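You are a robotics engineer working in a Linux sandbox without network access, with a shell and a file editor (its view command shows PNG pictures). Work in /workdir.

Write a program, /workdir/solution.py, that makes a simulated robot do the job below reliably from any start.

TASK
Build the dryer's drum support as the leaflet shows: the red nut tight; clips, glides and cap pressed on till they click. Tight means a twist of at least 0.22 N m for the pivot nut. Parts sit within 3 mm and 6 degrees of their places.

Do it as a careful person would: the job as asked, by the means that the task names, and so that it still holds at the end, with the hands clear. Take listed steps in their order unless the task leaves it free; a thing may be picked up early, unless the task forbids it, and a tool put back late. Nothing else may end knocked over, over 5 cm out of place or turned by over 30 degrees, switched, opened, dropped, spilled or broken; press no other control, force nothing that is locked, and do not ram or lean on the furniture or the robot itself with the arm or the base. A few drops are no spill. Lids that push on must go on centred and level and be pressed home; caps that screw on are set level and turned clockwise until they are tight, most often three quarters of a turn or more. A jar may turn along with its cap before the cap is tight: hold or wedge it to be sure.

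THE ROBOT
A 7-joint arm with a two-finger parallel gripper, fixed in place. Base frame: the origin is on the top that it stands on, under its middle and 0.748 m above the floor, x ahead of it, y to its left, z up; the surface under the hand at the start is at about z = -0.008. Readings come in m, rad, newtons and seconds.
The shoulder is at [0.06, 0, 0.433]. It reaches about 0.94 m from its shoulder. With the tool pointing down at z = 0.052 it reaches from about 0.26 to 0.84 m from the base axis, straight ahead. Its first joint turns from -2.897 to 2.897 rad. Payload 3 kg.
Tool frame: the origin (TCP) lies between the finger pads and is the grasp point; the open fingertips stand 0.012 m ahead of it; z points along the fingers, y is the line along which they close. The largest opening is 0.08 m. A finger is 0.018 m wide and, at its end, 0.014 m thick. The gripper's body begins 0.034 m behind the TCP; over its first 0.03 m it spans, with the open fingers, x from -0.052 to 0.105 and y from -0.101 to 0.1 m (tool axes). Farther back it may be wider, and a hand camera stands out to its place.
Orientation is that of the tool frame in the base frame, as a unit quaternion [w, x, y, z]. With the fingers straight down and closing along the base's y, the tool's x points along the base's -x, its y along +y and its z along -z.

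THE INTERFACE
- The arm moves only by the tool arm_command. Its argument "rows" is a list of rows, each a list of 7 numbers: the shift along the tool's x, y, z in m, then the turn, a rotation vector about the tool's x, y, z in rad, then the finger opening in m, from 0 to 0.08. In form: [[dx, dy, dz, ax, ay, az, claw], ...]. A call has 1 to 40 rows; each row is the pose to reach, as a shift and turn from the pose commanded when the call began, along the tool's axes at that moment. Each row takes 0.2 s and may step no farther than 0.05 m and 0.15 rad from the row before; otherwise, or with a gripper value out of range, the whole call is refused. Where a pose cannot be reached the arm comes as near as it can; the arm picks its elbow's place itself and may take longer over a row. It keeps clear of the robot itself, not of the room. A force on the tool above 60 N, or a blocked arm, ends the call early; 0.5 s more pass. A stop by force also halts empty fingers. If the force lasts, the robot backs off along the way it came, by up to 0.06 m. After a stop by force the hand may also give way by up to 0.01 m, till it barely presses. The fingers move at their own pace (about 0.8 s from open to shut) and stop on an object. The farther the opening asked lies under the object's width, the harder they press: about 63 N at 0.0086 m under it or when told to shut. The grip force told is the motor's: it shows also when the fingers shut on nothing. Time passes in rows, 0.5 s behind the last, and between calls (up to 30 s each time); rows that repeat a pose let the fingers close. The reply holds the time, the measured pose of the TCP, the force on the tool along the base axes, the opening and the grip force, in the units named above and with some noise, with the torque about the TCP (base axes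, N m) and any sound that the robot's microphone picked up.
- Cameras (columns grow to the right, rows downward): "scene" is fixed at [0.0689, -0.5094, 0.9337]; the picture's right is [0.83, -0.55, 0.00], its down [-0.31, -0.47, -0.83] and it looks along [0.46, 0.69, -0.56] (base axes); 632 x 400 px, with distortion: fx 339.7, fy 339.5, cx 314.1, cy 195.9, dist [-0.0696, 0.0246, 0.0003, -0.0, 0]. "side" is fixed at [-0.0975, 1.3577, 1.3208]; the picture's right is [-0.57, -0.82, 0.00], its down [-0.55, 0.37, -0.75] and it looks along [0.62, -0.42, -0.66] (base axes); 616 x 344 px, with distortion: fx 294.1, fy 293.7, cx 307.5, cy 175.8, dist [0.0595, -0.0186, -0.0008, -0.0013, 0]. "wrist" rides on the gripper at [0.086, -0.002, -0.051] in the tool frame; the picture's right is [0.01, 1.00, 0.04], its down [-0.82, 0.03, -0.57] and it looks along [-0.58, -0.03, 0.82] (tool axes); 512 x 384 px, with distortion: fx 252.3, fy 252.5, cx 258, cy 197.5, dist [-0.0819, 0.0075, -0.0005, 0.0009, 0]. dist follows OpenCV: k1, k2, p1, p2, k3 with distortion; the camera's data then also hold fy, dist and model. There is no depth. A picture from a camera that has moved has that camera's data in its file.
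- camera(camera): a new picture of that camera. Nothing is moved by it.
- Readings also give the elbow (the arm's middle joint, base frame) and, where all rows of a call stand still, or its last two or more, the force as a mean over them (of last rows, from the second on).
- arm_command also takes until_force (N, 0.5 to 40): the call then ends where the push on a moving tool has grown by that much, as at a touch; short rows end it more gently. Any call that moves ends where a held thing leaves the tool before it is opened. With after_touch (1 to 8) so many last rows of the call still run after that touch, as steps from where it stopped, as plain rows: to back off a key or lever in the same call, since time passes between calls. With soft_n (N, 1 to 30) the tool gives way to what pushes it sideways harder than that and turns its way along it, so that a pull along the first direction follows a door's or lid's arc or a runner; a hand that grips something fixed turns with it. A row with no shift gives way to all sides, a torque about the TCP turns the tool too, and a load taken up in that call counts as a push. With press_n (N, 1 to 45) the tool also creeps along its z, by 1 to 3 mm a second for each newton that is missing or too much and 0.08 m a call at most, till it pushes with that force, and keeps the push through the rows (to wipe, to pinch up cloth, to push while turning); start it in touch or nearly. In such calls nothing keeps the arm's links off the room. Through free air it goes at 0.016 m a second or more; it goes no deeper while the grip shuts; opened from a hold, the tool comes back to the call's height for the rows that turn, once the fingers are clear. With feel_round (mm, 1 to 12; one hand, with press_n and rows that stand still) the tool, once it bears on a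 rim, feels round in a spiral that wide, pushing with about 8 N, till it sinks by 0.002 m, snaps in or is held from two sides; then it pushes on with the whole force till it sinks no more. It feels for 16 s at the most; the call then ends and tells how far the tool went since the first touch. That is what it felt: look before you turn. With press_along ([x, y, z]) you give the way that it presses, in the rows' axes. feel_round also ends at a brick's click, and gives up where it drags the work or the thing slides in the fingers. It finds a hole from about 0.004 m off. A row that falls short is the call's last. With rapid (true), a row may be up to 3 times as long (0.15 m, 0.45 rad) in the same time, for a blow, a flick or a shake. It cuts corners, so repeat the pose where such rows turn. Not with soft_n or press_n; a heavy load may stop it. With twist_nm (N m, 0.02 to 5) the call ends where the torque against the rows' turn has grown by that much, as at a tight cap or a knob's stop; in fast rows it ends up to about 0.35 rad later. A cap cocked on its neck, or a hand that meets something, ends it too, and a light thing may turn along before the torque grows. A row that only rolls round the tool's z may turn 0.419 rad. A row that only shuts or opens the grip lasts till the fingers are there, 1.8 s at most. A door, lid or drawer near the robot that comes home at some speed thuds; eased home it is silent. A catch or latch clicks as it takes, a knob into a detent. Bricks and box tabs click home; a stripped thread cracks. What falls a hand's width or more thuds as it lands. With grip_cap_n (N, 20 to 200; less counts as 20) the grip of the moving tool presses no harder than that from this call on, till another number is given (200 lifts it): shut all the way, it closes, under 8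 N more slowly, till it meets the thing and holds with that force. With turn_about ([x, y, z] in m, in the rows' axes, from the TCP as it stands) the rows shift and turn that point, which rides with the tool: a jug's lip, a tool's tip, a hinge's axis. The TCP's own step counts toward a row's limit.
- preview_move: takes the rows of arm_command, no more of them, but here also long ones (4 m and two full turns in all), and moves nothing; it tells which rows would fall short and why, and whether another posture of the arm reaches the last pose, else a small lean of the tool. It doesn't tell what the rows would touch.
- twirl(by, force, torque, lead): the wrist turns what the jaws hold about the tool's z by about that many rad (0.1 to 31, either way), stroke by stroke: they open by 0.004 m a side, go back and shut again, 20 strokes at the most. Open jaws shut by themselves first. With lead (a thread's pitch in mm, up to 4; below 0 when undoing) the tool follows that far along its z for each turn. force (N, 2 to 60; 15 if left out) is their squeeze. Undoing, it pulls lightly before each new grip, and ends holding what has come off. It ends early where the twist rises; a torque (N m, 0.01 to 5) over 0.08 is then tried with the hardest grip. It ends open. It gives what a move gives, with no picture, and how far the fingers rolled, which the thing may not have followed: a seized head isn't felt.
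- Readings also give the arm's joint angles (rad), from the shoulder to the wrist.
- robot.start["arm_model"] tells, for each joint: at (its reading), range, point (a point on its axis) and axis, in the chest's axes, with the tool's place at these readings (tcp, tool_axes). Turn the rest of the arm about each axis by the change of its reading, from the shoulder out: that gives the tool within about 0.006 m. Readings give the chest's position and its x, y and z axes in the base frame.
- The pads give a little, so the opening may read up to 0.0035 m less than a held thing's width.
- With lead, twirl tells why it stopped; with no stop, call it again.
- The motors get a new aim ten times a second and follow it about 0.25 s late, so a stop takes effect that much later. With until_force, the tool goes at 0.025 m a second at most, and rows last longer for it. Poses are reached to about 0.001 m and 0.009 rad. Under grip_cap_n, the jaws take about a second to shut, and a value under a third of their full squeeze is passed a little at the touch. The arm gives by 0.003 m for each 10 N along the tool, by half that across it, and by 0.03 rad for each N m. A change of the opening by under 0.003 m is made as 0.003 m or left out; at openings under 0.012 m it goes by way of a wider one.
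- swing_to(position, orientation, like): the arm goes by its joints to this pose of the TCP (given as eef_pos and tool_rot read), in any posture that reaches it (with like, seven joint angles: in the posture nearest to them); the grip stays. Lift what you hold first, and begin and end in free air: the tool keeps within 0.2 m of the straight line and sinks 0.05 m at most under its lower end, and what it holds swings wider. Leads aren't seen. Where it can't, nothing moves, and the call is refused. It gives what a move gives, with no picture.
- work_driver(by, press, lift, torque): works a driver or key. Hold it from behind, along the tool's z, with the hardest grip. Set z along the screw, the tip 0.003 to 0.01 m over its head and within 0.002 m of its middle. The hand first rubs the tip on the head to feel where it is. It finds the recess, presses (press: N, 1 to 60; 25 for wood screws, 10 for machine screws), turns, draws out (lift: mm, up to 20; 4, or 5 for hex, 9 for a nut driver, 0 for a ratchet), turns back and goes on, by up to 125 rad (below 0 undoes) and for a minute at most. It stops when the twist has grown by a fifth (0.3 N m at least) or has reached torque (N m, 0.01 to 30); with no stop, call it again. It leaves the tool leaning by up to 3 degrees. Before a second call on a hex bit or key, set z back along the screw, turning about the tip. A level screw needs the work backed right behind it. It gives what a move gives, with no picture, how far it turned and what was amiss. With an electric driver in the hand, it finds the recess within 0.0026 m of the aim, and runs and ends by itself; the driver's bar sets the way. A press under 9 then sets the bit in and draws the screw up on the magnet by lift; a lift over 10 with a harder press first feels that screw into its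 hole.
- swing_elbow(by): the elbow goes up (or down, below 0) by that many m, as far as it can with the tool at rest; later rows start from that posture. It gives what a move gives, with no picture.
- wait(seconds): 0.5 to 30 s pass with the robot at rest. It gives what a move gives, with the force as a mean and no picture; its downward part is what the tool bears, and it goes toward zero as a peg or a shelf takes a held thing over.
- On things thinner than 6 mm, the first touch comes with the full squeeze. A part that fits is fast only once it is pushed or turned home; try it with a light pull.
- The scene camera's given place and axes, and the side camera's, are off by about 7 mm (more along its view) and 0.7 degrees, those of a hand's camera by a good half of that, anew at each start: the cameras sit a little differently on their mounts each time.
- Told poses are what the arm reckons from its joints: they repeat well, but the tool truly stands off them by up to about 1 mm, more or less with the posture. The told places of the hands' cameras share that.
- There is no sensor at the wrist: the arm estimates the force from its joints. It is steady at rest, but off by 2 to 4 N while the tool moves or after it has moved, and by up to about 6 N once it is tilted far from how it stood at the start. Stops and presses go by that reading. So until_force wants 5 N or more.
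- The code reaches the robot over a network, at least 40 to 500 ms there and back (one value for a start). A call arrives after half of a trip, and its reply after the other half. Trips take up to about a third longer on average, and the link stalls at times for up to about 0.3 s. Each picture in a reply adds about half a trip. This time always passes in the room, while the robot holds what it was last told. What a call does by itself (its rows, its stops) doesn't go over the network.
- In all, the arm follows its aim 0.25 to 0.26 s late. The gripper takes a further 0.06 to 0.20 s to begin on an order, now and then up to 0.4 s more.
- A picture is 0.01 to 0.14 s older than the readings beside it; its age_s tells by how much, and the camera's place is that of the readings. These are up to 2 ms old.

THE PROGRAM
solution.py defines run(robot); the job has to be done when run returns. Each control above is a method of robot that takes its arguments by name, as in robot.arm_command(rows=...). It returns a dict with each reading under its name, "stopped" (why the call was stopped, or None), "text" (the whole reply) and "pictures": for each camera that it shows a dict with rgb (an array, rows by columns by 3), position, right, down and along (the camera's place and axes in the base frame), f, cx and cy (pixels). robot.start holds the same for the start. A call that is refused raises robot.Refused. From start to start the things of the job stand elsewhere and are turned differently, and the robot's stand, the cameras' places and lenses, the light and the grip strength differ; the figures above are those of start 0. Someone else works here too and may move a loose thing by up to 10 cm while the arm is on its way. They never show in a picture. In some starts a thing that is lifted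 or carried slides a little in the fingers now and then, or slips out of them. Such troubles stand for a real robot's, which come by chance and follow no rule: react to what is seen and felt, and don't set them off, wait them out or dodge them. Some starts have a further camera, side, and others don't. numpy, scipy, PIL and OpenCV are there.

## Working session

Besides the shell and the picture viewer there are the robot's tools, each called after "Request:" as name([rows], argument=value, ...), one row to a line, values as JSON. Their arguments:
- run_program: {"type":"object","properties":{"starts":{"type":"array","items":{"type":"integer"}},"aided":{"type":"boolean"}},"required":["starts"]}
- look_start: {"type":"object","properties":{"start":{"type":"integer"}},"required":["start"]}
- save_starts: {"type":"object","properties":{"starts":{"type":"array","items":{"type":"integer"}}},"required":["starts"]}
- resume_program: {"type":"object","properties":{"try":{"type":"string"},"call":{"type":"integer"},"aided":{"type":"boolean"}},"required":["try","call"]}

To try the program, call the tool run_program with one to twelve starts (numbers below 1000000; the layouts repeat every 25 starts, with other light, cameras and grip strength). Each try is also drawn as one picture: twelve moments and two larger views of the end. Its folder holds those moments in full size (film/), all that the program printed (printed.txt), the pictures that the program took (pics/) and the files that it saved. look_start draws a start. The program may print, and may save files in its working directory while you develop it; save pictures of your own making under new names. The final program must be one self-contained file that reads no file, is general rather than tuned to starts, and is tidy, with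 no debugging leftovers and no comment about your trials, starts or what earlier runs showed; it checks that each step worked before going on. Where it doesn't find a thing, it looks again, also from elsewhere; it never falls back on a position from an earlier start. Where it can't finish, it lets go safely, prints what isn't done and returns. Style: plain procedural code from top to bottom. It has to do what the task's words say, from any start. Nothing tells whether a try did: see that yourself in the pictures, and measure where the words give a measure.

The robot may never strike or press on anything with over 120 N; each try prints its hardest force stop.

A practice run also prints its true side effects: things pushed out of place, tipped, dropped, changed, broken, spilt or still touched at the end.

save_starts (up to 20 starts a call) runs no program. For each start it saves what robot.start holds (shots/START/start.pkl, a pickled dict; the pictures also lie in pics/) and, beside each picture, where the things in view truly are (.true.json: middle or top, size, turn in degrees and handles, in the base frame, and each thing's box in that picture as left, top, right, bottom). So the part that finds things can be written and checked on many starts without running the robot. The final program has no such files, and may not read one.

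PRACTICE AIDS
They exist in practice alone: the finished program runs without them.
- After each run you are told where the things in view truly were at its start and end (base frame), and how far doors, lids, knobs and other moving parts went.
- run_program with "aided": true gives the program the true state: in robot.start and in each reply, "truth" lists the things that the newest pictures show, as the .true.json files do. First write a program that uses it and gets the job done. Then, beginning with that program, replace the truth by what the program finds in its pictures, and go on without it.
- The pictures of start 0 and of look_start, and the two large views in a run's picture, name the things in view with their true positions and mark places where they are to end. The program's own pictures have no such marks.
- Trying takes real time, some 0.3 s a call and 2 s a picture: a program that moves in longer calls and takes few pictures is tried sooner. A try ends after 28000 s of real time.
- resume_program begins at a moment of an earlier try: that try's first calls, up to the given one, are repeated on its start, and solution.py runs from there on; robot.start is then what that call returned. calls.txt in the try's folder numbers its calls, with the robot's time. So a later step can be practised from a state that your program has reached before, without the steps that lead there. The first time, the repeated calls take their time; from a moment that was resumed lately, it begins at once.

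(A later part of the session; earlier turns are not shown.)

```bash
cd /workdir && cat src/55_parts.py src/58_survey.py
```

```text
# ---------------------------------------------------------------- finding the loose parts

COLOURS = {"idler arm": "orange", "roller": "black", "clip": "blue", "spacer": "yellow", "nut": "red", "washer": "red",
           "pulley": "grey", "glide": "grey", "cap": "black"}
LOOKS_LIKE = {"nut": "washer", "washer": "nut"}
CELL = 1.5 * MM
UPRIGHT, INVERTED, ON_SIDE, ON_END = np.eye(4), turned(X * np.pi), turned(X * np.pi / 2), turned(-Y * np.pi / 2)

# The faces that a part can lie on, each with the turn after which it looks the same again.
FACES = {
    "glide": [(UPRIGHT, np.pi), (INVERTED, np.pi), (ON_SIDE, 2 * np.pi), (ON_END, 2 * np.pi)],
    "spacer": [(UPRIGHT, 0), (ON_SIDE, np.pi)],
    "roller": [(UPRIGHT, 0), (INVERTED, 0), (ON_SIDE, 2 * np.pi)],
    "washer": [(UPRIGHT, 0)],
    "clip": [(UPRIGHT, 2 * np.pi / 3), (ON_END, np.pi)],
    "idler arm": [(UPRIGHT, 2 * np.pi), (ON_SIDE, 2 * np.pi), (inv(ON_SIDE), 2 * np.pi)],
    "nut": [(UPRIGHT, 0), (INVERTED, 0), (ON_SIDE, 2 * np.pi)],
    "pulley": [(UPRIGHT, 0), (ON_SIDE, np.pi)],
    "cap": [(UPRIGHT, 0), (INVERTED, 0), (ON_SIDE, 2 * np.pi)],
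}


def ground(job, points):
    """The height of the table, the board or the bracket's plate under the points."""
    height = np.full(points.shape[:-1], job.table)
    for thing in (job.board, job.bracket):
        corner = thing.shape.blocks[0][2] * thing.size
        local = carry(inv(thing.pose), points)
        local[..., 2] = corner[2]
        height = np.where((np.abs(local) <= corner).all(axis=-1), carry(thing.pose, local)[..., 2], height)
    return height


def heights_of(job, thing):
    """How high the thing's edge points stand over the ground."""
    points = carry(thing.pose, thing.shape.points * thing.size)
    return points[:, 2] - ground(job, points)


def laid(job, kind, turn, spot):
    """A part with this orientation, lowered onto the ground at a spot."""
    part = new_thing(kind, turn, job.scale)
    part.pose = shifted(spot - middle_of(part)) @ part.pose
    part.pose = shifted(-Z * heights_of(job, part).min()) @ part.pose
    return part


def board_edge(job, point):
    """How far a point lies outside the board's nearest edge, and the way out."""
    local = carry(inv(job.board.pose), point)[:2]
    outside = np.abs(local) - board_half(job)[:2]
    axis = np.argmax(outside)
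    return outside[axis], job.board.pose[:3, axis] * np.sign(local[axis])


def make_plans(job, views, frame, half_x, half_y):
    """A grid a little over the ground, and each view drawn on it, with weights for how well it shows the points."""
    grid = flat_grid(frame, half_x, half_y, CELL)
    grid[..., 2] = cv2.blur(ground(job, grid), (7, 7)) + 0.015
    coarse, plans = grid[2::5, 2::5], []
    for view in views:
        eye, pixels = camera_pose(job, view)[:3, 3], project(job, view, grid)
        hidden = np.any([hidden_by(thing, coarse.reshape(-1, 3), eye) for thing in job.things], axis=0)
        shown = 1 - cv2.resize(hidden.reshape(coarse.shape[:2]).astype(np.float32), grid.shape[1::-1])
        weight = shown * inside(view, pixels) * sample(open_field(job, view), pixels) / norm(grid - eye, axis=2) ** 3
        plans.append(Record(view=view, pixels=pixels, rgb=sample(view.rgb, pixels), weight=np.float32(weight), maps={}))
    return grid, plans


def outlines(plans, length, width):
    """For each of eight directions, how well edges close round each point at this length and width."""
    edges = sum(edge_maps(plan, 2) * plan.weight for plan in plans) / (3 + sum(plan.weight for plan in plans))

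    def both_sides(k, distance):
        step = np.rint(circle(distance / 2 / CELL, count=16)[k, ::-1]).astype(int)
        blurred = cv2.GaussianBlur(edges[k], (0, 0), 1)
        return np.roll(blurred, step, axis=(0, 1)) * np.roll(blurred, -step, axis=(0, 1))

    return np.array([np.sqrt(both_sides(k, length) * both_sides((k + 4) % 8, width)) for k in range(8)])


def spots_of(job, kind, grid, plans):
    """The free places where the plans show something of this kind's colour and size, the likeliest first."""
    length, width = np.ptp(SHAPES[kind].corners, axis=0)[:2] * job.scale
    colour = (sum(sample(tint(job, plan.view, COLOURS[kind]), plan.pixels) * plan.weight for plan in plans)
              / (3 + sum(plan.weight for plan in plans)))
    value = cv2.GaussianBlur(colour, (0, 0), 0.3 * width / CELL)
    if kind == "glide":
        value *= outlines(plans, length - MM, width - MM).max(axis=0)
    elif kind in ("roller", "pulley"):
        value *= outlines(plans, length, width).mean(axis=0) + 0.3 * outlines(plans, length, 0.02).max(axis=0)
    else:
        value = np.maximum(0, value - cv2.GaussianBlur(colour, (0, 0), 0.7 * width / CELL))
    value = cv2.GaussianBlur(value, (0, 0), 0.3 * length / CELL if kind == "idler arm" else 1)
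    peaks = (value == cv2.dilate(value, np.ones((int(width / CELL) | 1,) * 2))) & (value > 0.015)
    return grid[peaks][np.argsort(-value[peaks])]


def is_taken(job, spot):
    """Whether a spot lies in or right by something that is known already."""
    low = [thing for thing in job.things if thing.kind in ("board", "bracket", "stick")]
    return any(distance_to(obstacle, spot - Z * 0.008) < 0.004 for obstacle in obstacles_of(job, low)[1:])


def is_blank(job, kind, spot):
    """Whether a closer look has shown that no part of this kind lies at a spot."""
    return any(kind == sought and norm((spot - where)[:2]) < 0.015 for sought, where in job.blanks)


def views_of(job, spot, views, count):
    """The views that show a spot best."""
    good, covers = [], [thing for thing in job.things if norm(middle_of(thing) - spot) > MM]
    for view in views:
        eye = camera_pose(job, view)[:3, 3]
        around = spot + level(circle(0.015, count=8), 0)
        shown = plan_view(job, view, open_field(job, view), around[None])[1].mean()
        if shown > 0.5 and not any(hidden_by(thing, spot[None], eye)[0] for thing in covers):
            good.append((norm(eye - spot) / shown, view))
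    return [view for _, view in sorted(good, key=lambda pair: pair[0])[:count]]


def guesses_at(job, kind, spot):
    """Groups of ways in which a part may lie at a spot, each with its tilt over the board's edge and its lift by a stick."""
    radius = SHAPES[kind].radius * job.scale
    outside, outward = board_edge(job, spot)
    ways_to_lie = [(spot, 0.0)]
    if -0.014 < outside < radius + 0.008:
        beside = spot + outward * (radius + 0.02)
        ways_to_lie = [(beside, np.arcsin(min(share * board_half(job)[2] / radius, 0.65))) for share in (0, 0.55, 0.9)]
        ways_to_lie += [(spot - outward * 0.02, 0.0)] * int(outside < 0.012)
    for (face, period), (place, tilt), lift in product(FACES[kind], ways_to_lie, (0, STICK * MM)):
        if not lift or kind == "washer":
            yaws = np.linspace(0, period, int(period * radius / 0.004) + 1, endpoint=False)
            group = [laid(job, kind, turned(np.cross(Z, outward) * tilt) @ turned(Z * yaw) @ face, place) for yaw in yaws]
            for guess in group:
                guess.pose = shifted(spot - place + Z * lift) @ guess.pose
            yield group, tilt, lift


def resting(thing, tilt, turn, slide, rise, normal=Z):
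    """The freedom of a thing that rests with any of its faces against a plane."""
    up = (normal @ thing.pose[:3, :3]) ** 2
    return np.concatenate([tilt + up * (turn - tilt), slide + up * (rise - slide), np.zeros(4)]) + 1e-7


def colour_match(job, part, views):
    """How much more the part's outline holds of its colour than the fringe round it."""
    values = []
    for view in views:
        outline = outline_of(job, view, [part])
        core = cv2.erode(outline, np.ones((3, 3), np.uint8))
        fringe = cv2.dilate(outline, np.ones((7, 7), np.uint8)) - cv2.dilate(outline, np.ones((3, 3), np.uint8))
        colour = tint(job, view, COLOURS[part.kind])
        within, around = (cv2.mean(colour, mask & open_field(job, view))[0] for mask in (core, fringe))
        values.append(within * (1.6 if part.kind == "roller" else 1) - around * (COLOURS[part.kind] in HUES))
    return min(1.0, np.mean(values) / 0.7)


def likeness(job, part, views):
    return edge_match(job, part, views, job.things) * (0.4 + 0.6 * colour_match(job, part, views))


def part_at(job, kind, spot, views):
    """The part of this kind that best explains the views at a spot, with its score and its lead over other faces."""
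    found = []
    shifts = flat_shifts(0.008 + 0.2 * SHAPES[kind].radius, 2 * MM)
    for group, tilt, lift in guesses_at(job, kind, spot):
        for guess in best_of(group, search(job, group, views[:2], shifts, 2), 2):
            free = resting(guess, 0.1, 0.1, 0.004, 0.0015) if tilt else resting(guess, 0.005, 0.1, 0.004, 0.0005)
            fit(job, [guess], views, [free], (5, 3, 2, 1.5), job.things)
            afloat = ramp(abs(heights_of(job, guess).min() - lift), 1.2 * MM, 5 * MM)
            guess.weight = (evidence(job, guess, views, job.things) * (0.4 + 0.6 * colour_match(job, guess, views))
                            * (1 - 0.08 * (tilt > 0) - 0.25 * afloat)) + 1e-9
            found.append(guess)
    best = max(found, key=lambda guess: guess.weight)
    rivals = [guess.weight for guess in found if abs(guess.pose[2, 2] - best.pose[2, 2]) > 0.6]
    best.score, best.lead = likeness(job, best, views), 1 - max(rivals, default=0) / best.weight
    return best


def note_stick(job, part):
    """A washer that is raised off the board lies on a stick, which runs across the board."""
    if part.kind == "washer" and heights_of(job, part).min() > STICK * MM / 2:
        job.things.append(new_thing("stick", placed(job.board.pose, part.pose[:3, 3] - Z * STICK * MM)))


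def loose_parts(job, kind=None):
    return [thing for thing in others(job.things, [job.held])
            if thing.kind in COLOURS and not thing.seat and kind in (None, thing.kind)]


def missing_kinds(job):
    """The kinds of the parts whose whereabouts are not known, each as often as it is missing."""
    known = [thing.kind for thing in job.things]
    return [kind for kind, places, _, _ in STEPS for _ in range(len(places) - known.count(kind))]


def find_parts(job, kinds, views, frame, half_x, half_y):
    """Takes note of the parts that the views show in an area; `kinds` names each as often as it is sought."""
    grid, plans = make_plans(job, views, frame, half_x, half_y)
    parts = []
    for kind in [kind for kind in COLOURS if kind in kinds]:
        found = []
        for spot in [spot for spot in spots_of(job, kind, grid, plans)[:30] if not is_taken(job, spot)][:8]:
            near = views_of(job, spot, views, 3)
            if near and sum(part.score > 0.68 for part in found) < kinds.count(kind):
                part = part_at(job, kind, spot, near)
                if kind not in LOOKS_LIKE or part.score > part_at(job, LOOKS_LIKE[kind], spot, near).score:
                    twins = [other for other in found if norm(middle_of(other) - middle_of(part)) < 0.015]
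                    found = others(found, twins) + [max(twins + [part], key=lambda twin: twin.score)]
        found = [part for part in found if part.score > 0.45 and not is_taken(job, middle_of(part) + Z * 0.008)
                 and not is_blank(job, kind, middle_of(part))]
        found = best_of(found, [part.score for part in found], kinds.count(kind))
        job.things += found
        parts += found
    return parts
# ---------------------------------------------------------------- looking round

BOARD_FREEDOM = freedom(0, 0.03, 0.01, 0.01, (0.03, 0.03, 0))
MOUNT_FREEDOM = freedom(0.007, 0.007, 0.004, 0.004)


def looks(job, aims):
    """The pictures of those aims of look_at that the arm can take."""
    return [view for view in (look_at(job, *aim) for aim in aims) if view]


def looks_over(job, places, distance, slant=0.0):
    """Pictures of places on and round the board, beginning at the nearer end of the list."""
    points = carry(job.board.pose, level(np.array(places), 0))
    if norm(points[-1] - job.tool[:3, 3]) < norm(points[0] - job.tool[:3, 3]):
        points = points[::-1]
    return looks(job, [(point, distance, slant) for point in points])


def looks_at_bracket(job):
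    middle = middle_of(job.bracket)
    return looks(job, [(middle, 0.28, 0.45, heading(-middle) + side) for side in (-1.5, 0, 1.5)])


def overview(job):
    """Finds the board and the leaflet from high up."""
    views = [make_view(job, picture, name == "wrist") for name, picture in job.robot.start["pictures"].items()]
    move(job, shifted(Z * max(0.0, 0.42 - job.tool[2, 3])) @ job.tool, step=0.04)
    job.unseen = 0.28
    board = rough_board(job, views)
    aims = [board.pose[:3, 3]] if board else []
    views = []
    for aim in aims + [np.array([0.45, y, 0]) for y in (0, 0.35, -0.35)]:
        views += looks(job, [(aim, 0.6, 0, heading(-aim), 0.3)])
        job.board = rough_board(job, views)
        if job.board and np.abs(job.board.size - 1).max() < 0.15:
            break
    else:
        raise Setback("the board was not found")
    job.things.append(job.board)
    across = job.board.pose[:3, 1]
    views += looks(job, [(carry(job.board.pose, (0, 0.25 * side, 0.08)), 0.5, 0.7, heading(-side * across))
                         for side in (1, -1)])
    job.leaflet = find_leaflet(job, views)
    job.things.append(job.leaflet)
    if carry(inv(job.board.pose), job.leaflet.pose[:3, 3])[1] < 0:
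        job.board.pose = job.board.pose @ turned(Z * np.pi)
    return views


def survey(job):
    """Finds all that stands on the table, and with it the table's height, the parts' size and the camera's mount."""
    far = overview(job)
    job.unseen = 0.125
    near = looks_over(job, [(-0.4, 0.1), (-0.22, -0.04), (0, 0.06), (0.2, -0.06), (0.34, 0.02)], 0.33)
    job.white = np.median([brightest(view) for view in near], axis=0)
    fit(job, [job.board], far + near, [BOARD_FREEDOM], (10, 8, 6, 4), job.things, MOUNT_FREEDOM)
    job.table = job.board.pose[2, 3]
    job.bracket = find_bracket(job, far[:1] + near)
    job.things.append(job.bracket)
    near += looks_at_bracket(job)
    fit(job, [job.board, job.bracket], far + near, [BOARD_FREEDOM, freedom(0.03, 0.03, 0.005, 0.005, grow=0.02)],
        (6, 4, 3, 2, 2, 1.5), job.things, MOUNT_FREEDOM)
    job.table, job.scale, job.hand = job.board.pose[2, 3], job.bracket.size[0], hand_points(job.mount)
    job.leaflet.pose[2, 3] = job.table
    fit(job, [job.leaflet], far + near, [freedom(0, 0.05, 0.01)], (6, 4, 3, 2))
    job.basket = find_basket(job, far + near)
    job.things.append(job.basket)
    find_parts(job, missing_kinds(job), near, job.board.pose, 0.52, 0.38)
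    job.unseen = 0.035


def take_stock(job, spot, distance=0.33, slant=0.0):
    """Looks over the surroundings of a spot, and finds anew what has been moved there; gives the views."""
    views = looks(job, [(spot, distance, slant)])
    for view in views:
        for thing in (job.leaflet, job.basket, job.bracket):
            if seems_moved(job, thing, view):
                print("   moved?", thing.kind, round(edge_match(job, thing, [view], job.things), 2))  #dev
                find_again(job, thing, views + looks(job, [(middle_of(thing), 0.42, 0.4, heading(-thing.pose[:3, 1]))]))
        gone = [part for part in loose_parts(job)
                if views_of(job, middle_of(part), views, 1) and likeness(job, part, views) < 0.3]
        job.things = others(job.things, gone)
        if missing_kinds(job):
            print("   gone", [part.kind for part in gone], "missing", missing_kinds(job), "@", job.robot.n)  #dev
            find_parts(job, missing_kinds(job), views, shifted(spot), 0.2, 0.2)
    return views


def look_closely(job, part, views):
    """Looks at a part from several sides till it is clear how it lies; None if it is not there."""
    side, first = None, middle_of(part)
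    for count in (1, 2, 3):
        spot = middle_of(part)
        views = looks(job, [(spot, 0.12 + part.shape.radius, 0.75 * (count != 2), side)]) + views
        job.things = others(job.things, [part])
        part = part_at(job, part.kind, spot, views) if views else part
        closely(job, part, spot, views)  #dev
        if not views or part.score < 0.2 + 0.08 * count:
            job.blanks.append((part.kind, first))
            return None
        job.things.append(part)
        if part.score > 0.6 and part.lead > 0.16 / count:
            break
        side = heading(job.tool[:3, 0]) + np.pi / 2 * (count - 1)
    note_stick(job, part)
    return part


def seek(job, kind):
    """Finds a loose part of a kind: where one was last seen, else all over the table."""
    places = carry(job.board.pose, level(list(product((-0.39, -0.13, 0.13, 0.39), (-0.27, -0.04, 0.19))), 0))
    for distance, slant in ((0.33, 0.0), (0.24, 0.6)):
        spots, job.blanks = list(places), []
        while spots and len(job.blanks) < 8:
            known = job.last_seen or [middle_of(part) for part in loose_parts(job, kind)]
            spot = min(known or spots, key=lambda spot: norm(spot - job.tool[:3, 3]))
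            spots, job.last_seen = others(spots, [spot]), []
            views = take_stock(job, spot, distance, slant)
            part = min(loose_parts(job, kind), key=lambda part: norm(middle_of(part) - spot), default=None)
            if part and norm(middle_of(part) - spot) < 0.2:
                spot, part = middle_of(part), look_closely(job, part, views_of(job, middle_of(part), views, 1))
                if part:
                    return part
                job.last_seen = [spot]
    raise Setback(f"the {kind} was not found")
```

```bash
cd /workdir && cat src/60_plan.py src/70_handle.py
```

```text
# ---------------------------------------------------------------- planning grips

def turns_about_z(count):
    return np.array([turned(Z * 2 * np.pi * k / count) for k in range(count)])


def hold(point, width, side=0.0, spare=4, cost=0.0):
    """Where a part can be held, in mm: the point between the pads, and how much less deep will also do."""
    return Record(point=np.array(point) * MM, width=width * MM, side=side, spare=spare, cost=cost)


ALIKE = {kind: turns_about_z({"glide": 2, "clip": 3, "idler arm": 1}.get(kind, 24)) for kind in COLOURS}
HOLDS = {
    "glide": [hold((0, 0, 9), 16, spare=6), hold((0, 0, 9), 32, np.pi / 2, spare=6, cost=0.4)],
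    "spacer": [hold((0, 0, 8), 22, spare=6)],
    "roller": [hold((0, 0, 26), 26), hold((0, 0, 10), 74, cost=3)],
    "washer": [hold((0, 0, 3.5), 28, spare=4)],
    "clip": [hold((3.3, 0, 7.5), 26.9, side) for side in (np.pi / 2, -np.pi / 2)],
    "idler arm": [hold((x, 0, 7.5), 28, side, cost=abs(x + 5) / 25 + (side == 0)) for x in (-5, 14, -25) for side in (np.pi, 0)]
    + [hold((ARM_AXLE, 0, 26), 10, side, spare=0, cost=5) for side in np.arange(12) * np.pi / 6],
    "nut": [hold((0, 0, 11), 30, spare=6)],
    "pulley": [hold((0, 0, 13), 52, spare=6)],
    "cap": [hold((0, 0, 8.5), 20, spare=6)],
}
PAD = 0.006
APPROACH = 0.055
DETOUR = 4.0
LET_DROP = {"spacer": 0.018}


def orientations(kind):
    """Holds with the hand's lean, roll and skew against the part, the squarest first."""
    skews = (0,) if len(ALIKE[kind]) > 3 else (0, 0.25, -0.25, 0.45, -0.45)
    choices = [Record(hold=at, lean=step * np.pi / 36, roll=roll, skew=skew, square=not (roll or skew),
                      cost=at.cost + 0.22 * abs(step) + 0.4 * max(0, abs(step) - 22) + 8 * (abs(roll) + abs(skew)))
               for at, step, roll, skew in product(HOLDS[kind], range(-36, 36), (0, 0.13, -0.13, 0.26, -0.26, 0.4, -0.4), skews)]
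    return sorted(choices, key=lambda choice: choice.cost + DETOUR * (not choice.square))


def grip_access(job, part, choice, obstacles):
    """The best way to take a part with this orientation of the hand, or None."""
    at, width = choice.hold, choice.hold.width * job.scale
    square, askew = (shifted(at.point * part.size) @ pointing_down(at.side + skew) @ turned(X * roll) @ turned(Y * choice.lean)
                     for roll, skew in ((0, 0), (choice.roll, choice.skew)))
    frames = part.pose @ ALIKE[part.kind] @ askew
    frames = frames[(frames[:, 2, 2] < -0.55) & (np.abs(frames[:, 2, 1]) < 0.42)]
    if not len(frames):
        return None
    # A leaning finger best takes the part with its lower corner.
    up = unit(frames[:, 2, :3].mean(axis=0) * (1, 0, 1))
    corner = 0.008 * np.clip(up[0] / 0.45, -1, 1)
    asides = [(corner, 0.0)] + [(aside, 1.5) for aside in (-0.005, 0.005) if abs(aside - corner) > 0.0035]
    backs = range(0, at.spare + 1, 2)
    shifts = np.array([shifted(X * aside - Z * (PAD + 0.005) + up * (back - 5) * MM)
                       for (aside, _), back in product(asides, backs)])
    costs = np.array([cost + 0.3 * back for (_, cost), back in product(asides, backs)])
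    own = blocks_of(new_thing(part.kind, np.eye(4), part.size))
    fits = clearance(own, swept(askew @ shifts, job.hand)) > 2 * MM
    gaps = [gap for gap in sorted({min(OPEN, width + more) for more in (0.016, 0.009, 0.004)}, reverse=True)
            if clearance(own, swept(askew @ shifts[:1], finger_points(gap)))[0] > 0.4 * MM]
    if not gaps or not fits.any():
        return None
    tools = (frames[:, None] @ shifts[fits]).reshape(-1, 4, 4)
    access = best_access(job, tools, tools @ shifted(-Z * APPROACH), gaps, width, obstacles, np.tile(costs[fits], len(frames)))
    if access:
        access.in_hand, access.width = inv(square @ shifts[fits][access.index % fits.sum()]), width
    return access


def tightness(room):
    return 1.5 * (1 - room / 0.015) ** 2 + 6 * ramp(room, 4 * MM, 0)


def best_access(job, tools, starts, gaps, width, obstacles, costs=0.0):
    """The best of these tool poses that the hand can go to in a straight line from its start, or None.

    The fingers need room at one of the gaps, and on their way from there to the width.
    """
    fingers = np.array([clearance(obstacles, swept(tools, finger_points(gap)), enough=MM) > 0.4 * MM for gap in gaps + [width]])
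    stretch = norm(tools[:, :3, 3] - 0.21 * tools[:, :3, 2] - job.arm.shoulder, axis=1)
    room = np.where(fingers[:-1].any(axis=0) & fingers[-1] & (stretch < 0.815), 0.015, 0)
    for share in (0, 0.15, 0.35, 0.65, 1):
        free = room > 0
        if free.any():
            poses = tools[free] + share * (starts[free] - tools[free])
            room[free] = np.minimum(room[free], clearance(obstacles, swept(poses, job.hand), enough=0.015))
    narrower = fingers.argmax(axis=0)
    costs = costs + 0.4 * narrower
    free = np.array([k for k in np.argsort(costs + tightness(room)) if room[k] > 0])
    if not len(free):
        return None
    free = free[np.unique(tools[free, :3, :3].round(3), axis=0, return_index=True)[1]]
    index, joints = postures(job.arm, tools[free])
    if not len(index):
        return None
    index = free[index]
    before, reached = solve_joints(job.arm, starts[index], joints)
    room = np.minimum(room[index], link_clearance(job, obstacles, joints) - 3 * MM)
    costs = (costs[index] + tightness(room) + np.maximum(strain(job.arm, joints), strain(job.arm, before))
             + 0.05 * np.abs(before - job.joints).max(axis=1))
    for failed in job.failed:
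        costs += 1.5 * (np.abs(before - failed).max(axis=1) < 0.2)
    costs[~reached | (room <= 0)] = np.inf
    best = np.argmin(costs)
    if costs[best] == np.inf:
        return None
    return Record(index=index[best], tool=tools[index[best]], start=starts[index[best]], joints=before[best],
                  room=room[best],  #dev
                  cost=costs[best], gap=gaps[narrower[index[best]]])


def base_of(job, seat):
    """The thing that bears a seat's post."""
    arms = [thing for thing in job.things if thing.kind == "idler arm" and thing.seat]
    return arms[0] if arms and seat.kind in ("pulley", "cap") else job.bracket


def seat_pose(job, seat):
    base = base_of(job, seat)
    return base.pose @ placed(turned(Z * seat.yaw), (seat.place - (base.seat.place if base.seat else 0)) * job.scale)


def seat_access(job, part, seat, in_hand, width):
    """The best way to bring a part that is held like this to its place, or None."""
    pose, lowest = seat_pose(job, seat), LET_DROP.get(part.kind, 0.0) + (3.5 * MM if job.held else 0.5 * MM)
    tools, starts = (pose @ shifted(Z * height) @ ALIKE[part.kind] @ inv(in_hand)
                     for height in (lowest, seat.post * job.scale + 0.02))
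    gaps = [min(OPEN, width + more) for more in (0.012, 0.005)]
    access = best_access(job, tools, starts, gaps, gaps[-1], obstacles_of(job, [part]))
    return access if access and access.cost < DETOUR * (2 if job.held else 1) else None


def plan_taking(job, part, seat):
    """The best way to take a part, if possible such that it can go straight to its place."""
    obstacles, best = obstacles_of(job, [part]), None
    obstacles = [one for one in obstacles if distance_to(one, middle_of(part)) < 0.17 or one.half.max() > 0.1]
    for choice in orientations(part.kind):
        if best and choice.cost + DETOUR * (not choice.square) > best.cost - 0.2:
            break
        access = grip_access(job, part, choice, obstacles)
        if access and (not best or access.cost + choice.cost < best.cost):
            onward = choice.square and seat_access(job, part, seat, access.in_hand, access.width)
            access.why = *np.degrees([choice.lean, choice.roll, choice.skew]).round().astype(int), (carry(access.in_hand, choice.hold.point * job.scale) * 1e3).round(), f"room {access.room * 1e3:.0f}", round(access.cost, 1), onward and round(onward.cost, 1)  #dev
            access.direct = bool(onward)
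            access.cost += choice.cost + (onward.cost if onward else DETOUR)
            best = access if not best or access.cost < best.cost else best
    if not best:
        raise Setback(f"there is no room to take the {part.kind}")
    return best
# ---------------------------------------------------------------- taking, holding and putting down

def go_to(job, access):
    """Swings to the start of an access, with the fingers at its gap if they are empty."""
    job.tried = access.joints
    if not job.held and abs(job.gap - access.gap) > MM:
        move(job, grip=access.gap, rest=1)
    if not swing(job, access.joints, access.start):
        raise Setback("the arm found no free way")
    job.way_back = access.start


def check_hold(job):
    """Raises a setback if the fingers no longer hold the part."""
    if job.gap < 0.4 * job.width:
        part, job.held = job.held, None
        job.things, job.last_seen = others(job.things, [part]), [job.tool[:3, 3] * (1, 1, 0) + Z * job.table]
        raise Setback(f"the {part.kind} has slipped out of the fingers")


def take(job, part, access):
    """Grips a part and lifts it."""
    go_to(job, access)
    view, planned = take_view(job), part.pose
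    fit(job, [part], [view], [resting(part, 0.005, 0.05, 0.003, 0.0005)], (6, 4, 3, 2, 1.5), job.things)
    keep(job, "pre", view, [part], inv(planned) @ part.pose)  #dev
    if not views_of(job, middle_of(part), [view], 1):
        part.pose = planned
    elif likeness(job, part, [view]) < 0.35:
        raise Setback(f"the {part.kind} is no longer where it was")
    tool = part.pose @ inv(planned) @ access.tool
    move(job, tool @ shifted(-Z * 0.035), tool, step=0.01, until_force=10)
    tell("at", inv(tool) @ job.tool)  #dev
    short = carry(inv(job.tool), tool[:3, 3])
    if norm(short) > 0.005:
        raise Setback(f"the hand stopped short of the {part.kind}")
    move(job, grip=0, rest=2)
    if abs(job.gap + MM - access.width) > 0.005:
        move(job, grip=access.gap, rest=2)
        raise Setback(f"the fingers did not close well on the {part.kind}")
    job.held, job.width, job.in_hand = part, access.width, shifted(short * (1, 0, 1)) @ access.in_hand
    job.first_hold, part.gripped = job.in_hand, True
    move(job, shifted(Z * 0.002) @ tool @ shifted(-Z * 0.005), access.start, step=0.012)
    check_hold(job)


def look_in_hand(job, view):
    """Finds how the held part sits in the fingers, also if it has slid or swivelled between them."""
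    check_hold(job)
    part, across = job.held, view.tool[:3, 1]
    part.pose = view.tool @ job.in_hand
    fit(job, [part], [view], [resting(part, 0.015, 0.03, 0.0006, 0.0006, across)], (5, 3, 2, 1.5))
    if edge_match(job, part, [view]) < 0.65:
        pads = view.tool @ shifted(Z * PAD)
        guesses = [new_thing(part.kind, pads @ turned(Y * swivel) @ inv(pads) @ view.tool @ job.in_hand, part.size, True)
                   for swivel in np.arange(-6, 7) * 0.09]
        guesses = best_of(guesses, search(job, guesses, [view], flat_shifts(0.012, MM) @ view.tool[:3, [0, 2, 1]].T, 2), 5)
        for guess in guesses:
            fit(job, [guess], [view], [resting(guess, 0.02, 0.05, 0.002, 0.0006, across)], (5, 4, 3, 2, 1.5))
        best = max(guesses, key=lambda guess: evidence(job, guess, [view]))
        print("   slid?", round(evidence(job, best, [view]) / (evidence(job, part, [view]) + 1e-9), 2))  #dev
        if evidence(job, best, [view]) > 1.6 * evidence(job, part, [view]):
            part.pose = best.pose
    keep(job, "hand", view, [part], shifted(-Z * PAD) @ inv(view.tool) @ part.pose @ inv(job.in_hand) @ shifted(Z * PAD))  #dev
    job.in_hand = inv(view.tool) @ part.pose
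    slip = job.in_hand @ inv(job.first_hold)
    if edge_match(job, part, [view]) < 0.3 or norm(turn_of(slip)) > 0.45 or norm(carry(slip, Z * PAD) - Z * PAD) > 0.008:
        raise Setback(f"the {part.kind} does not sit well in the fingers")


def let_go(job, gap, away):
    """Opens the fingers and draws the hand back."""
    part = job.held
    part.pose, part.gripped, job.held = job.tool @ job.in_hand, False, None
    move(job, grip=gap, rest=2)
    move(job, away)


def free_spots(job, part):
    """Level places within easy reach that have room all round, and how awkward they are."""
    spots = flat_grid(job.board.pose @ shifted(Z * 0.025), 0.45, 0.24, 0.03).reshape(-1, 3)
    spots = spots[[abs(board_edge(job, spot)[0]) > part.shape.radius + 0.025 for spot in spots]]
    obstacles = obstacles_of(job, [job.board])[1:]
    room = clearance(obstacles, spots[:, None] - Z * 0.01, enough=0.15) - part.shape.radius
    above = clearance(obstacles, spots[:, None] + Z * 0.05, enough=0.14)
    out, spots[:, 2] = norm((spots - job.arm.shoulder)[:, :2], axis=1), ground(job, spots)
    costs = (8 * np.maximum(0, np.abs(out - 0.5) - 0.12) + 30 * np.maximum(0, 0.06 - room) + 15 * (0.14 - above)
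             + norm(spots - job.tool[:3, 3], axis=1) + (spots[:, 2] <= job.table))
    best = [k for k in np.argsort(costs) if room[k] > 0.02][:24]
    return spots[best], costs[best]


def put_down(job):
    """Sets the held part down at a free spot, as nearly upright as the hand can lean."""
    part, obstacles, gap = job.held, obstacles_of(job), min(OPEN, job.gap + 0.014)
    spots, costs = free_spots(job, part)
    hanging = pointing_down(0) @ job.in_hand
    axis, angle = unit(np.cross(hanging[:3, 2], Z)), angle_between(hanging[:3, 2], Z)
    for turn in np.append(np.arange(min(angle, 0.95), 0, -0.05), 0)[:99 * len(spots)]:
        tool = turned(axis * turn) @ pointing_down(0)
        lowest = min(carry(tool @ job.in_hand, part.shape.corners * part.size)[:, 2].min(),
                     carry(tool, finger_points(gap))[:, 2].min() - MM)
        tools = np.vstack([shifted(spot - Z * lowest) @ turns_about_z(12) @ tool for spot in spots])
        access = best_access(job, tools, shifted(Z * APPROACH) @ tools, [gap], gap, obstacles, np.repeat(costs, 12))
        if access and access.cost < costs[0] + 4:
            break
    else:
        raise Setback(f"there is no room to put the {part.kind} down")
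    print("   down", np.degrees([angle, turn]).round(), access.tool[:3, 3].round(3), round(access.room, 4))  #dev
    go_to(job, access)
    move(job, access.tool, step=0.01, until_force=7)
    let_go(job, gap, access.start)
    job.last_seen = [middle_of(part)]
```

```bash
cd /workdir && cat src/75_mount.py src/80_job.py dev/log.py build.py
```

```text
# ---------------------------------------------------------------- mounting parts

PRESSED = ("glide", "clip", "cap")
SEATED = 0.0025
NUT_TORQUE, NUT_LEAD, NUT_TRAVEL = 0.35, 1.25, 0.007


def nearest_alike(kind, pose, like):
    """The pose, turned as the part's symmetry allows to come nearest to another."""
    if len(ALIKE[kind]) > 3:
        return pose @ turned(Z * heading((inv(pose) @ like)[:3, 0]))
    return min(pose @ ALIKE[kind], key=lambda one: norm(turn_of(inv(one) @ like)))


def refit_seat(job, seat, view):
    """Fits the bracket, and the idler arm if it bears the seat, to a close view; tells whether that worked."""
    before, base = job.bracket.pose, base_of(job, seat)
    fit(job, [job.bracket], [view], [freedom(0.003, 0.01, 0.002, 0.0005)], (6, 4, 3, 2, 1.5), job.things)
    carry_along(job, before)
    keep(job, "bracket", view, [job.bracket], inv(before) @ job.bracket.pose)  #dev
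    if base.seat:
        before = base.pose  #dev
        fit(job, [base], [view], [freedom(0, 0.01, 0.0005)], (4, 3, 2, 1.5), job.things)
        keep(job, "base", view, [base], inv(before) @ base.pose)  #dev
    return edge_match(job, job.bracket, [view], job.things) > 0.5


def line_up(job, seat):
    """Brings the held part over its post, checked by a look at both; gives the access and the part's place."""
    for _ in range(4):
        access = seat_access(job, job.held, seat, job.in_hand, job.width)
        if not access:
            break
        go_to(job, access)
        view = take_view(job)
        look_in_hand(job, view)
        if not refit_seat(job, seat, view):
            job.failed.append(access.joints)
            find_again(job, job.bracket, looks_at_bracket(job) + [view])
            continue
        home = nearest_alike(seat.kind, seat_pose(job, seat), job.held.pose)
        off = inv(home) @ job.held.pose
        if norm(off[:2, 3]) < 0.01 and norm(turn_of(off)) < 0.12:
            return access, home
    raise Setback(f"the {seat.kind} cannot be brought to its place as it is held")


def push(job, force, *goals, rest=8, **options):
    """Presses along the bracket's posts."""
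    along = -job.tool[:3, :3].T @ job.bracket.pose[:3, 2]
    return move(job, *goals, rest=rest, press_n=force, press_along=along.tolist(), **options)


def press_till_click(job):
    for force in (25, 45):
        if not job.clicked:
            push(job, force)


def thread(job, seat, home):
    """Lowers the held part onto its post, feeling round where it bears; tells whether it went down."""
    def tool_at(height, turn=0.0):
        return home @ placed(turned(Z * turn), Z * height) @ inv(job.in_hand)

    def height():
        check_hold(job)
        tell("off", inv(home) @ job.tool @ job.in_hand)  #dev
        return (inv(home) @ job.tool @ job.in_hand)[2, 3]

    top, lowest = seat.post * job.scale, LET_DROP.get(seat.kind, -MM)
    down = lowest + 0.005 + NUT_TRAVEL * (seat.kind == "nut")
    move(job, tool_at(top + 0.012), tool_at(top + 0.004), step=0.006)
    move(job, tool_at(top + 0.002), tool_at(lowest), step=0.004, until_force=7)
    for spiral in (4, 0, 6):
        now = height()
        if job.clicked or now < down:
            return True
        if spiral:
            push(job, 10, feel_round=spiral)
        else:
            push(job, 10, *(tool_at(now, 0.05 * np.sin(k * np.pi / 6)) for k in range(25)), rest=0)
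    return job.clicked or height() < down


def set_in(job, seat):
    """Puts the held part on its post, presses it if it is to click, and lets go."""
    for _ in range(3):
        access, home = line_up(job, seat)
        job.clicked = False
        if thread(job, seat, home) or move(job, access.start, step=0.01, until_force=12)["stopped"]:
            break
        job.failed.append(access.joints)
    else:
        raise Setback(f"the {seat.kind} did not go onto its post")
    if seat.kind in PRESSED and not job.clicked:
        press_till_click(job)
        push(job, 2, rest=5)
    let_go(job, access.gap, shifted(home[:3, 2] * APPROACH) @ job.tool)


def height_on_post(job, part, seat):
    """By a look, how high a part stands over its place; raises a setback if it is not on its post."""
    part.seat, views = seat, [take_view(job)]
    for side in (1.5, 1.5, None):
        if not refit_seat(job, seat, views[0]) and len(views) > 1:
            find_again(job, job.bracket, looks_at_bracket(job) + views)
        part.pose = home = nearest_alike(part.kind, seat_pose(job, seat), part.pose)
        guesses = [new_thing(part.kind, home, part.size) for _ in range(2)]
        search(job, guesses[1:], views, np.outer(np.arange(SEATED, seat.post * job.scale, MM), home[:3, 2]), 2)
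        covers = others(job.things, [part])
        for guess in guesses:
            fit(job, [guess], views, [freedom(0.02, 0.03, 0.0005, 0.002)], (5, 4, 3, 2, 1.5), covers)
        matches = [edge_match(job, guess, views, covers) for guess in guesses]
        part.pose = guesses[np.argmax(matches)].pose
        keep(job, "after", views[0], [part], inv(home) @ part.pose)  #dev
        height = (inv(home) @ part.pose)[2, 3]
        if max(matches) > (0.45 if side is None else 0.6):
            return height
        if side:
            views = looks(job, [(middle_of(part), 0.16, 0.75, heading(job.tool[:3, 0]) + side)]) + views
    job.things, job.last_seen = others(job.things, [part]), [middle_of(part)]
    raise Setback(f"the {part.kind} is not on its post")


def reach_over(job, part, depth, gap, sweep):
    """Brings the upright hand down over a part on its post, till the fingertips are this deep under its top."""
    top = ARM_THICK * MM if part.kind == "idler arm" else part.shape.height
    axis = placed(nearest_alike(part.kind, seat_pose(job, part.seat), part.pose), carry(part.pose, Z * top * job.scale))
    tools = axis @ shifted(Z * (0.012 - depth)) @ turns_about_z(24) @ pointing_down(0)
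    obstacles = obstacles_of(job, [part, job.bracket])
    if sweep and clearance(obstacles, swept(tools, job.hand)).min() < 0:
        raise Setback(f"there is no room to turn the {part.kind}")
    access = best_access(job, tools, tools @ shifted(-Z * APPROACH), [gap], gap, obstacles)
    if not access:
        raise Setback(f"the hand cannot get over the {part.kind}")
    go_to(job, access)
    move(job, access.tool, step=0.01, until_force=7)


def press_home(job, part):
    """Presses on a part's top with the fingertips, which straddle a post that stands out."""
    reach_over(job, part, MM, 0.0 if part.kind in ("glide", "cap") else 0.0145 * job.scale, False)
    if part.kind in PRESSED and not job.clicked:
        press_till_click(job)
        if not job.clicked:
            move(job, job.tool @ shifted(Z * 0.002), step=0.001, rest=3)
    else:
        push(job, 20)
    push(job, 2, rest=5)
    move(job, job.way_back)


def screw_down(job, part, cocked):
    """Turns the nut, back first if it is cocked, till the twist rises; tells whether it did."""
    reach_over(job, part, 0.007, job.width + 0.012, True)
    if cocked:
        note(job, job.robot.twirl(by=-4, force=20, lead=-NUT_LEAD))
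    for _ in range(4):
        stopped = note(job, job.robot.twirl(by=25, force=20, torque=NUT_TORQUE, lead=NUT_LEAD))["stopped"]
        if stopped:
            break
    move(job, grip=job.width + 0.016, rest=1)
    move(job, job.tool @ shifted(-Z * APPROACH))
    job.way_back = None
    return "torque asked" in str(stopped)


def make_fast(job, part, seat):
    """Works on a part that is on its post till it is down, has clicked if it is pressed, and is tight if it is the nut."""
    fast = job.clicked if part.kind in PRESSED else part.kind != "nut"
    for attempt in range(4):
        height = height_on_post(job, part, seat)
        if height < SEATED and fast:
            return True
        if attempt == 3:
            return False
        if part.kind == "nut":
            fast = screw_down(job, part, fast)
        else:
            press_home(job, part)
            fast |= job.clicked
# ---------------------------------------------------------------- the job

def draw_back(job):
    """Takes the hand back out the way that it went in."""
    move(job, rest=3)
    if job.way_back is not None:
        move(job, job.way_back, step=0.01, until_force=25)


def put_on(job, seat):
    """One step of the leaflet, begun anew after each setback; tells whether it is done."""
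    job.failed, job.tried = [], job.joints
    for _ in range(10):
        try:
            if job.held:
                check_hold(job)
                put_down(job)
            part = next((thing for thing in job.things if thing.seat is seat), None)
            if not part:
                part = seek(job, seat.kind)
                access = plan_taking(job, part, seat)
                print("   plan", *access.why)  #dev
                take(job, part, access)
                if not access.direct:
                    continue
                set_in(job, seat)
            return make_fast(job, part, seat)
        except (Setback, job.robot.Refused) as setback:
            print(f"Setback: {setback}.")
            job.failed.append(job.tried)
            draw_back(job)
    return False


def clear_hands(job):
    """Sets down what is still held and lifts the hand away."""
    if job.held:
        drop = heights_of(job, new_thing(job.held.kind, job.tool @ job.in_hand, job.scale)).min()
        move(job, shifted(-Z * drop) @ job.tool, until_force=7)
        let_go(job, job.gap + 0.014, shifted(Z * APPROACH) @ job.tool)
    if not look_at(job, job.tool[:3, 3] * (1, 1, 0), 0.35):
        move(job, shifted(Z * 0.05) @ job.tool, until_force=10)


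def run(robot):
    job, todo = new_job(robot), list(SEATS)
    try:
        survey(job)
        while todo and put_on(job, todo[0]):
            todo.pop(0)
        clear_hands(job)
    except (Setback, robot.Refused) as setback:
        print(f"Stopped: {setback}.")
    print("Not done: " + ", ".join(seat.kind for seat in todo) if todo else "The drum support is built.")
import pickle, time, re as _re
class Logged:
    def __init__(self, robot):
        self.r = robot; self.start = robot.start; self.Refused = robot.Refused; self.log = []; self.n = 0
        self.truth = robot.start.get('truth'); self.loud = True
    def __getattr__(self, name):
        def call(**k):
            self.n += 1
            try: r = getattr(self.r, name)(**k)
            except self.Refused as e:
                self.log.append((name, k, str(e))); print('#', self.n, name, 'REFUSED', e); raise
            if 'truth' in r: self.truth = r['truth']
            c = dict(r); c['pictures'] = {n: {a: b for a, b in p.items() if a != 'rgb'} for n, p in (r.get('pictures') or {}).items()}
            self.log.append((name, k, c))
            if name != 'camera' and (name != 'swing_to' or r['stopped']) and self.loud:
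                t = ' | '.join(l for l in r['text'].split('\n') if l and not _re.match('mean force|time_s|eef_pos|tool_rot|wrist_|finger_gap|grip_force|joint|elbow|chest', l))
                o = {a: b for a, b in k.items() if a not in ('rows', 'like', 'position', 'orientation')}
                if t or 'press_n' in o or r.get('finger_gap') != self.__dict__.get('g'): self.g = r.get('finger_gap'); o.pop('press_along', 0); print('#', self.n, name[:5], *o.values(), *([r['wrist_force'], r['finger_gap'], r['grip_force']] if 'eef_pos' in r else []), t.replace('the force on the tool changed by as much as was asked; the commanded pose now lies on the row\'s line, as far along as the tool got','TOUCH')[:400])
            return r
        return call
    def save(self):
        s = dict(self.start); s['pictures'] = {n: {a: b for a, b in p.items() if a != 'rgb'} for n, p in s['pictures'].items()}
        pickle.dump((s, self.log), open('log.pkl', 'wb'))
        pickle.dump(KEEP, open('keep.pkl', 'wb')); pickle.dump(CLOSE, open('close.pkl', 'wb')); pickle.dump(MARKS, open('marks.pkl', 'wb'))
KEEP = []; MARKS = []
def tell(tag, d, *more):
    print('  ', tag, *(f'{x:.1f}' for x in d[:3, 3] * 1e3), '|', *(f'{x:.1f}' for x in np.degrees(turn_of(d))), *more)
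def keep(job, tag, v, th, d):
    KEEP.append((tag, job.robot.n, v.tool, v.gap, job.mount, [(t.kind, t.pose, t.size) for t in th]))
    tell(f'{tag}@{job.robot.n}', d, f'm{edge_match(job, th[0], [v], job.things):.2f}')
def mark(job, seat):
    print('=====', seat.kind, 'call', job.robot.n, 'cpu', round(time.process_time()))
    MARKS.append((job.robot.n, job.mount, job.table, job.white, job.scale, [(t.kind, t.pose, t.size, [k for k, x in enumerate(SEATS) if x is t.seat]) for t in job.things]))

CLOSE = []
def state(job):
    return (job.robot.n, job.mount, job.table, job.white, job.scale, [(t.kind, t.pose, t.size, [k for k, x in enumerate(SEATS) if x is t.seat]) for t in job.things])
def restore(job, st):
    _, job.mount, job.table, job.white, job.scale, th = st
    job.things = [new_thing(k, np.array(p), np.array(s)) for k, p, s, _ in th]
    for t, x in zip(job.things, th):
        t.seat = SEATS[x[3][0]] if x[3] else None
        if t.kind in ('board', 'bracket', 'leaflet', 'basket'): setattr(job, t.kind, t)
    job.hand = hand_points(job.mount); job.unseen = 0.035
def closely(job, part, spot, views):
    CLOSE.append((state(job), part.kind, spot, [(v.n, v.gap) for v in views], part.pose))
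    print(f'   close@{job.robot.n}', len(views), (middle_of(part) * 1e3).round(), part.pose[2, :3].round(2), round(part.score, 2), round(part.lead, 2))
_tv, _po, _run = take_view, put_on, run
def take_view(job):
    v = _tv(job); v.n = job.robot.n; return v
def put_on(job, seat):
    mark(job, seat); return _po(job, seat)
def run(robot):
    import sys, io, traceback
    robot = Logged(robot); real = sys.stdout; sys.stdout = buf = io.StringIO()
    try: _run(robot)
    except Exception: print('CRASH', traceback.format_exc()[-700:].replace('\n', ' | '))
    finally:
        sys.stdout = real; robot.save(); open('dev.txt', 'w').write(buf.getvalue())
        print('\n'.join(l[:110 if l[0] != 'C' else 800] for l in buf.getvalue().split('\n') if l[:1].isupper())[-900:])
import sys,glob
parts=[open(f).read().strip('\n') for f in sorted(glob.glob('/workdir/src/*.py'))]
text='\n\n\n'.join(parts)+'\n'
open('/workdir/lib.py','w').write(text)
if not sys.argv[1:]: text=''.join(l for l in text.splitlines(True) if not l.rstrip().endswith('#dev'))
for f in sys.argv[1:]: text+='\n\n'+open(f).read()
open('/workdir/solution.py','w').write(text)
```

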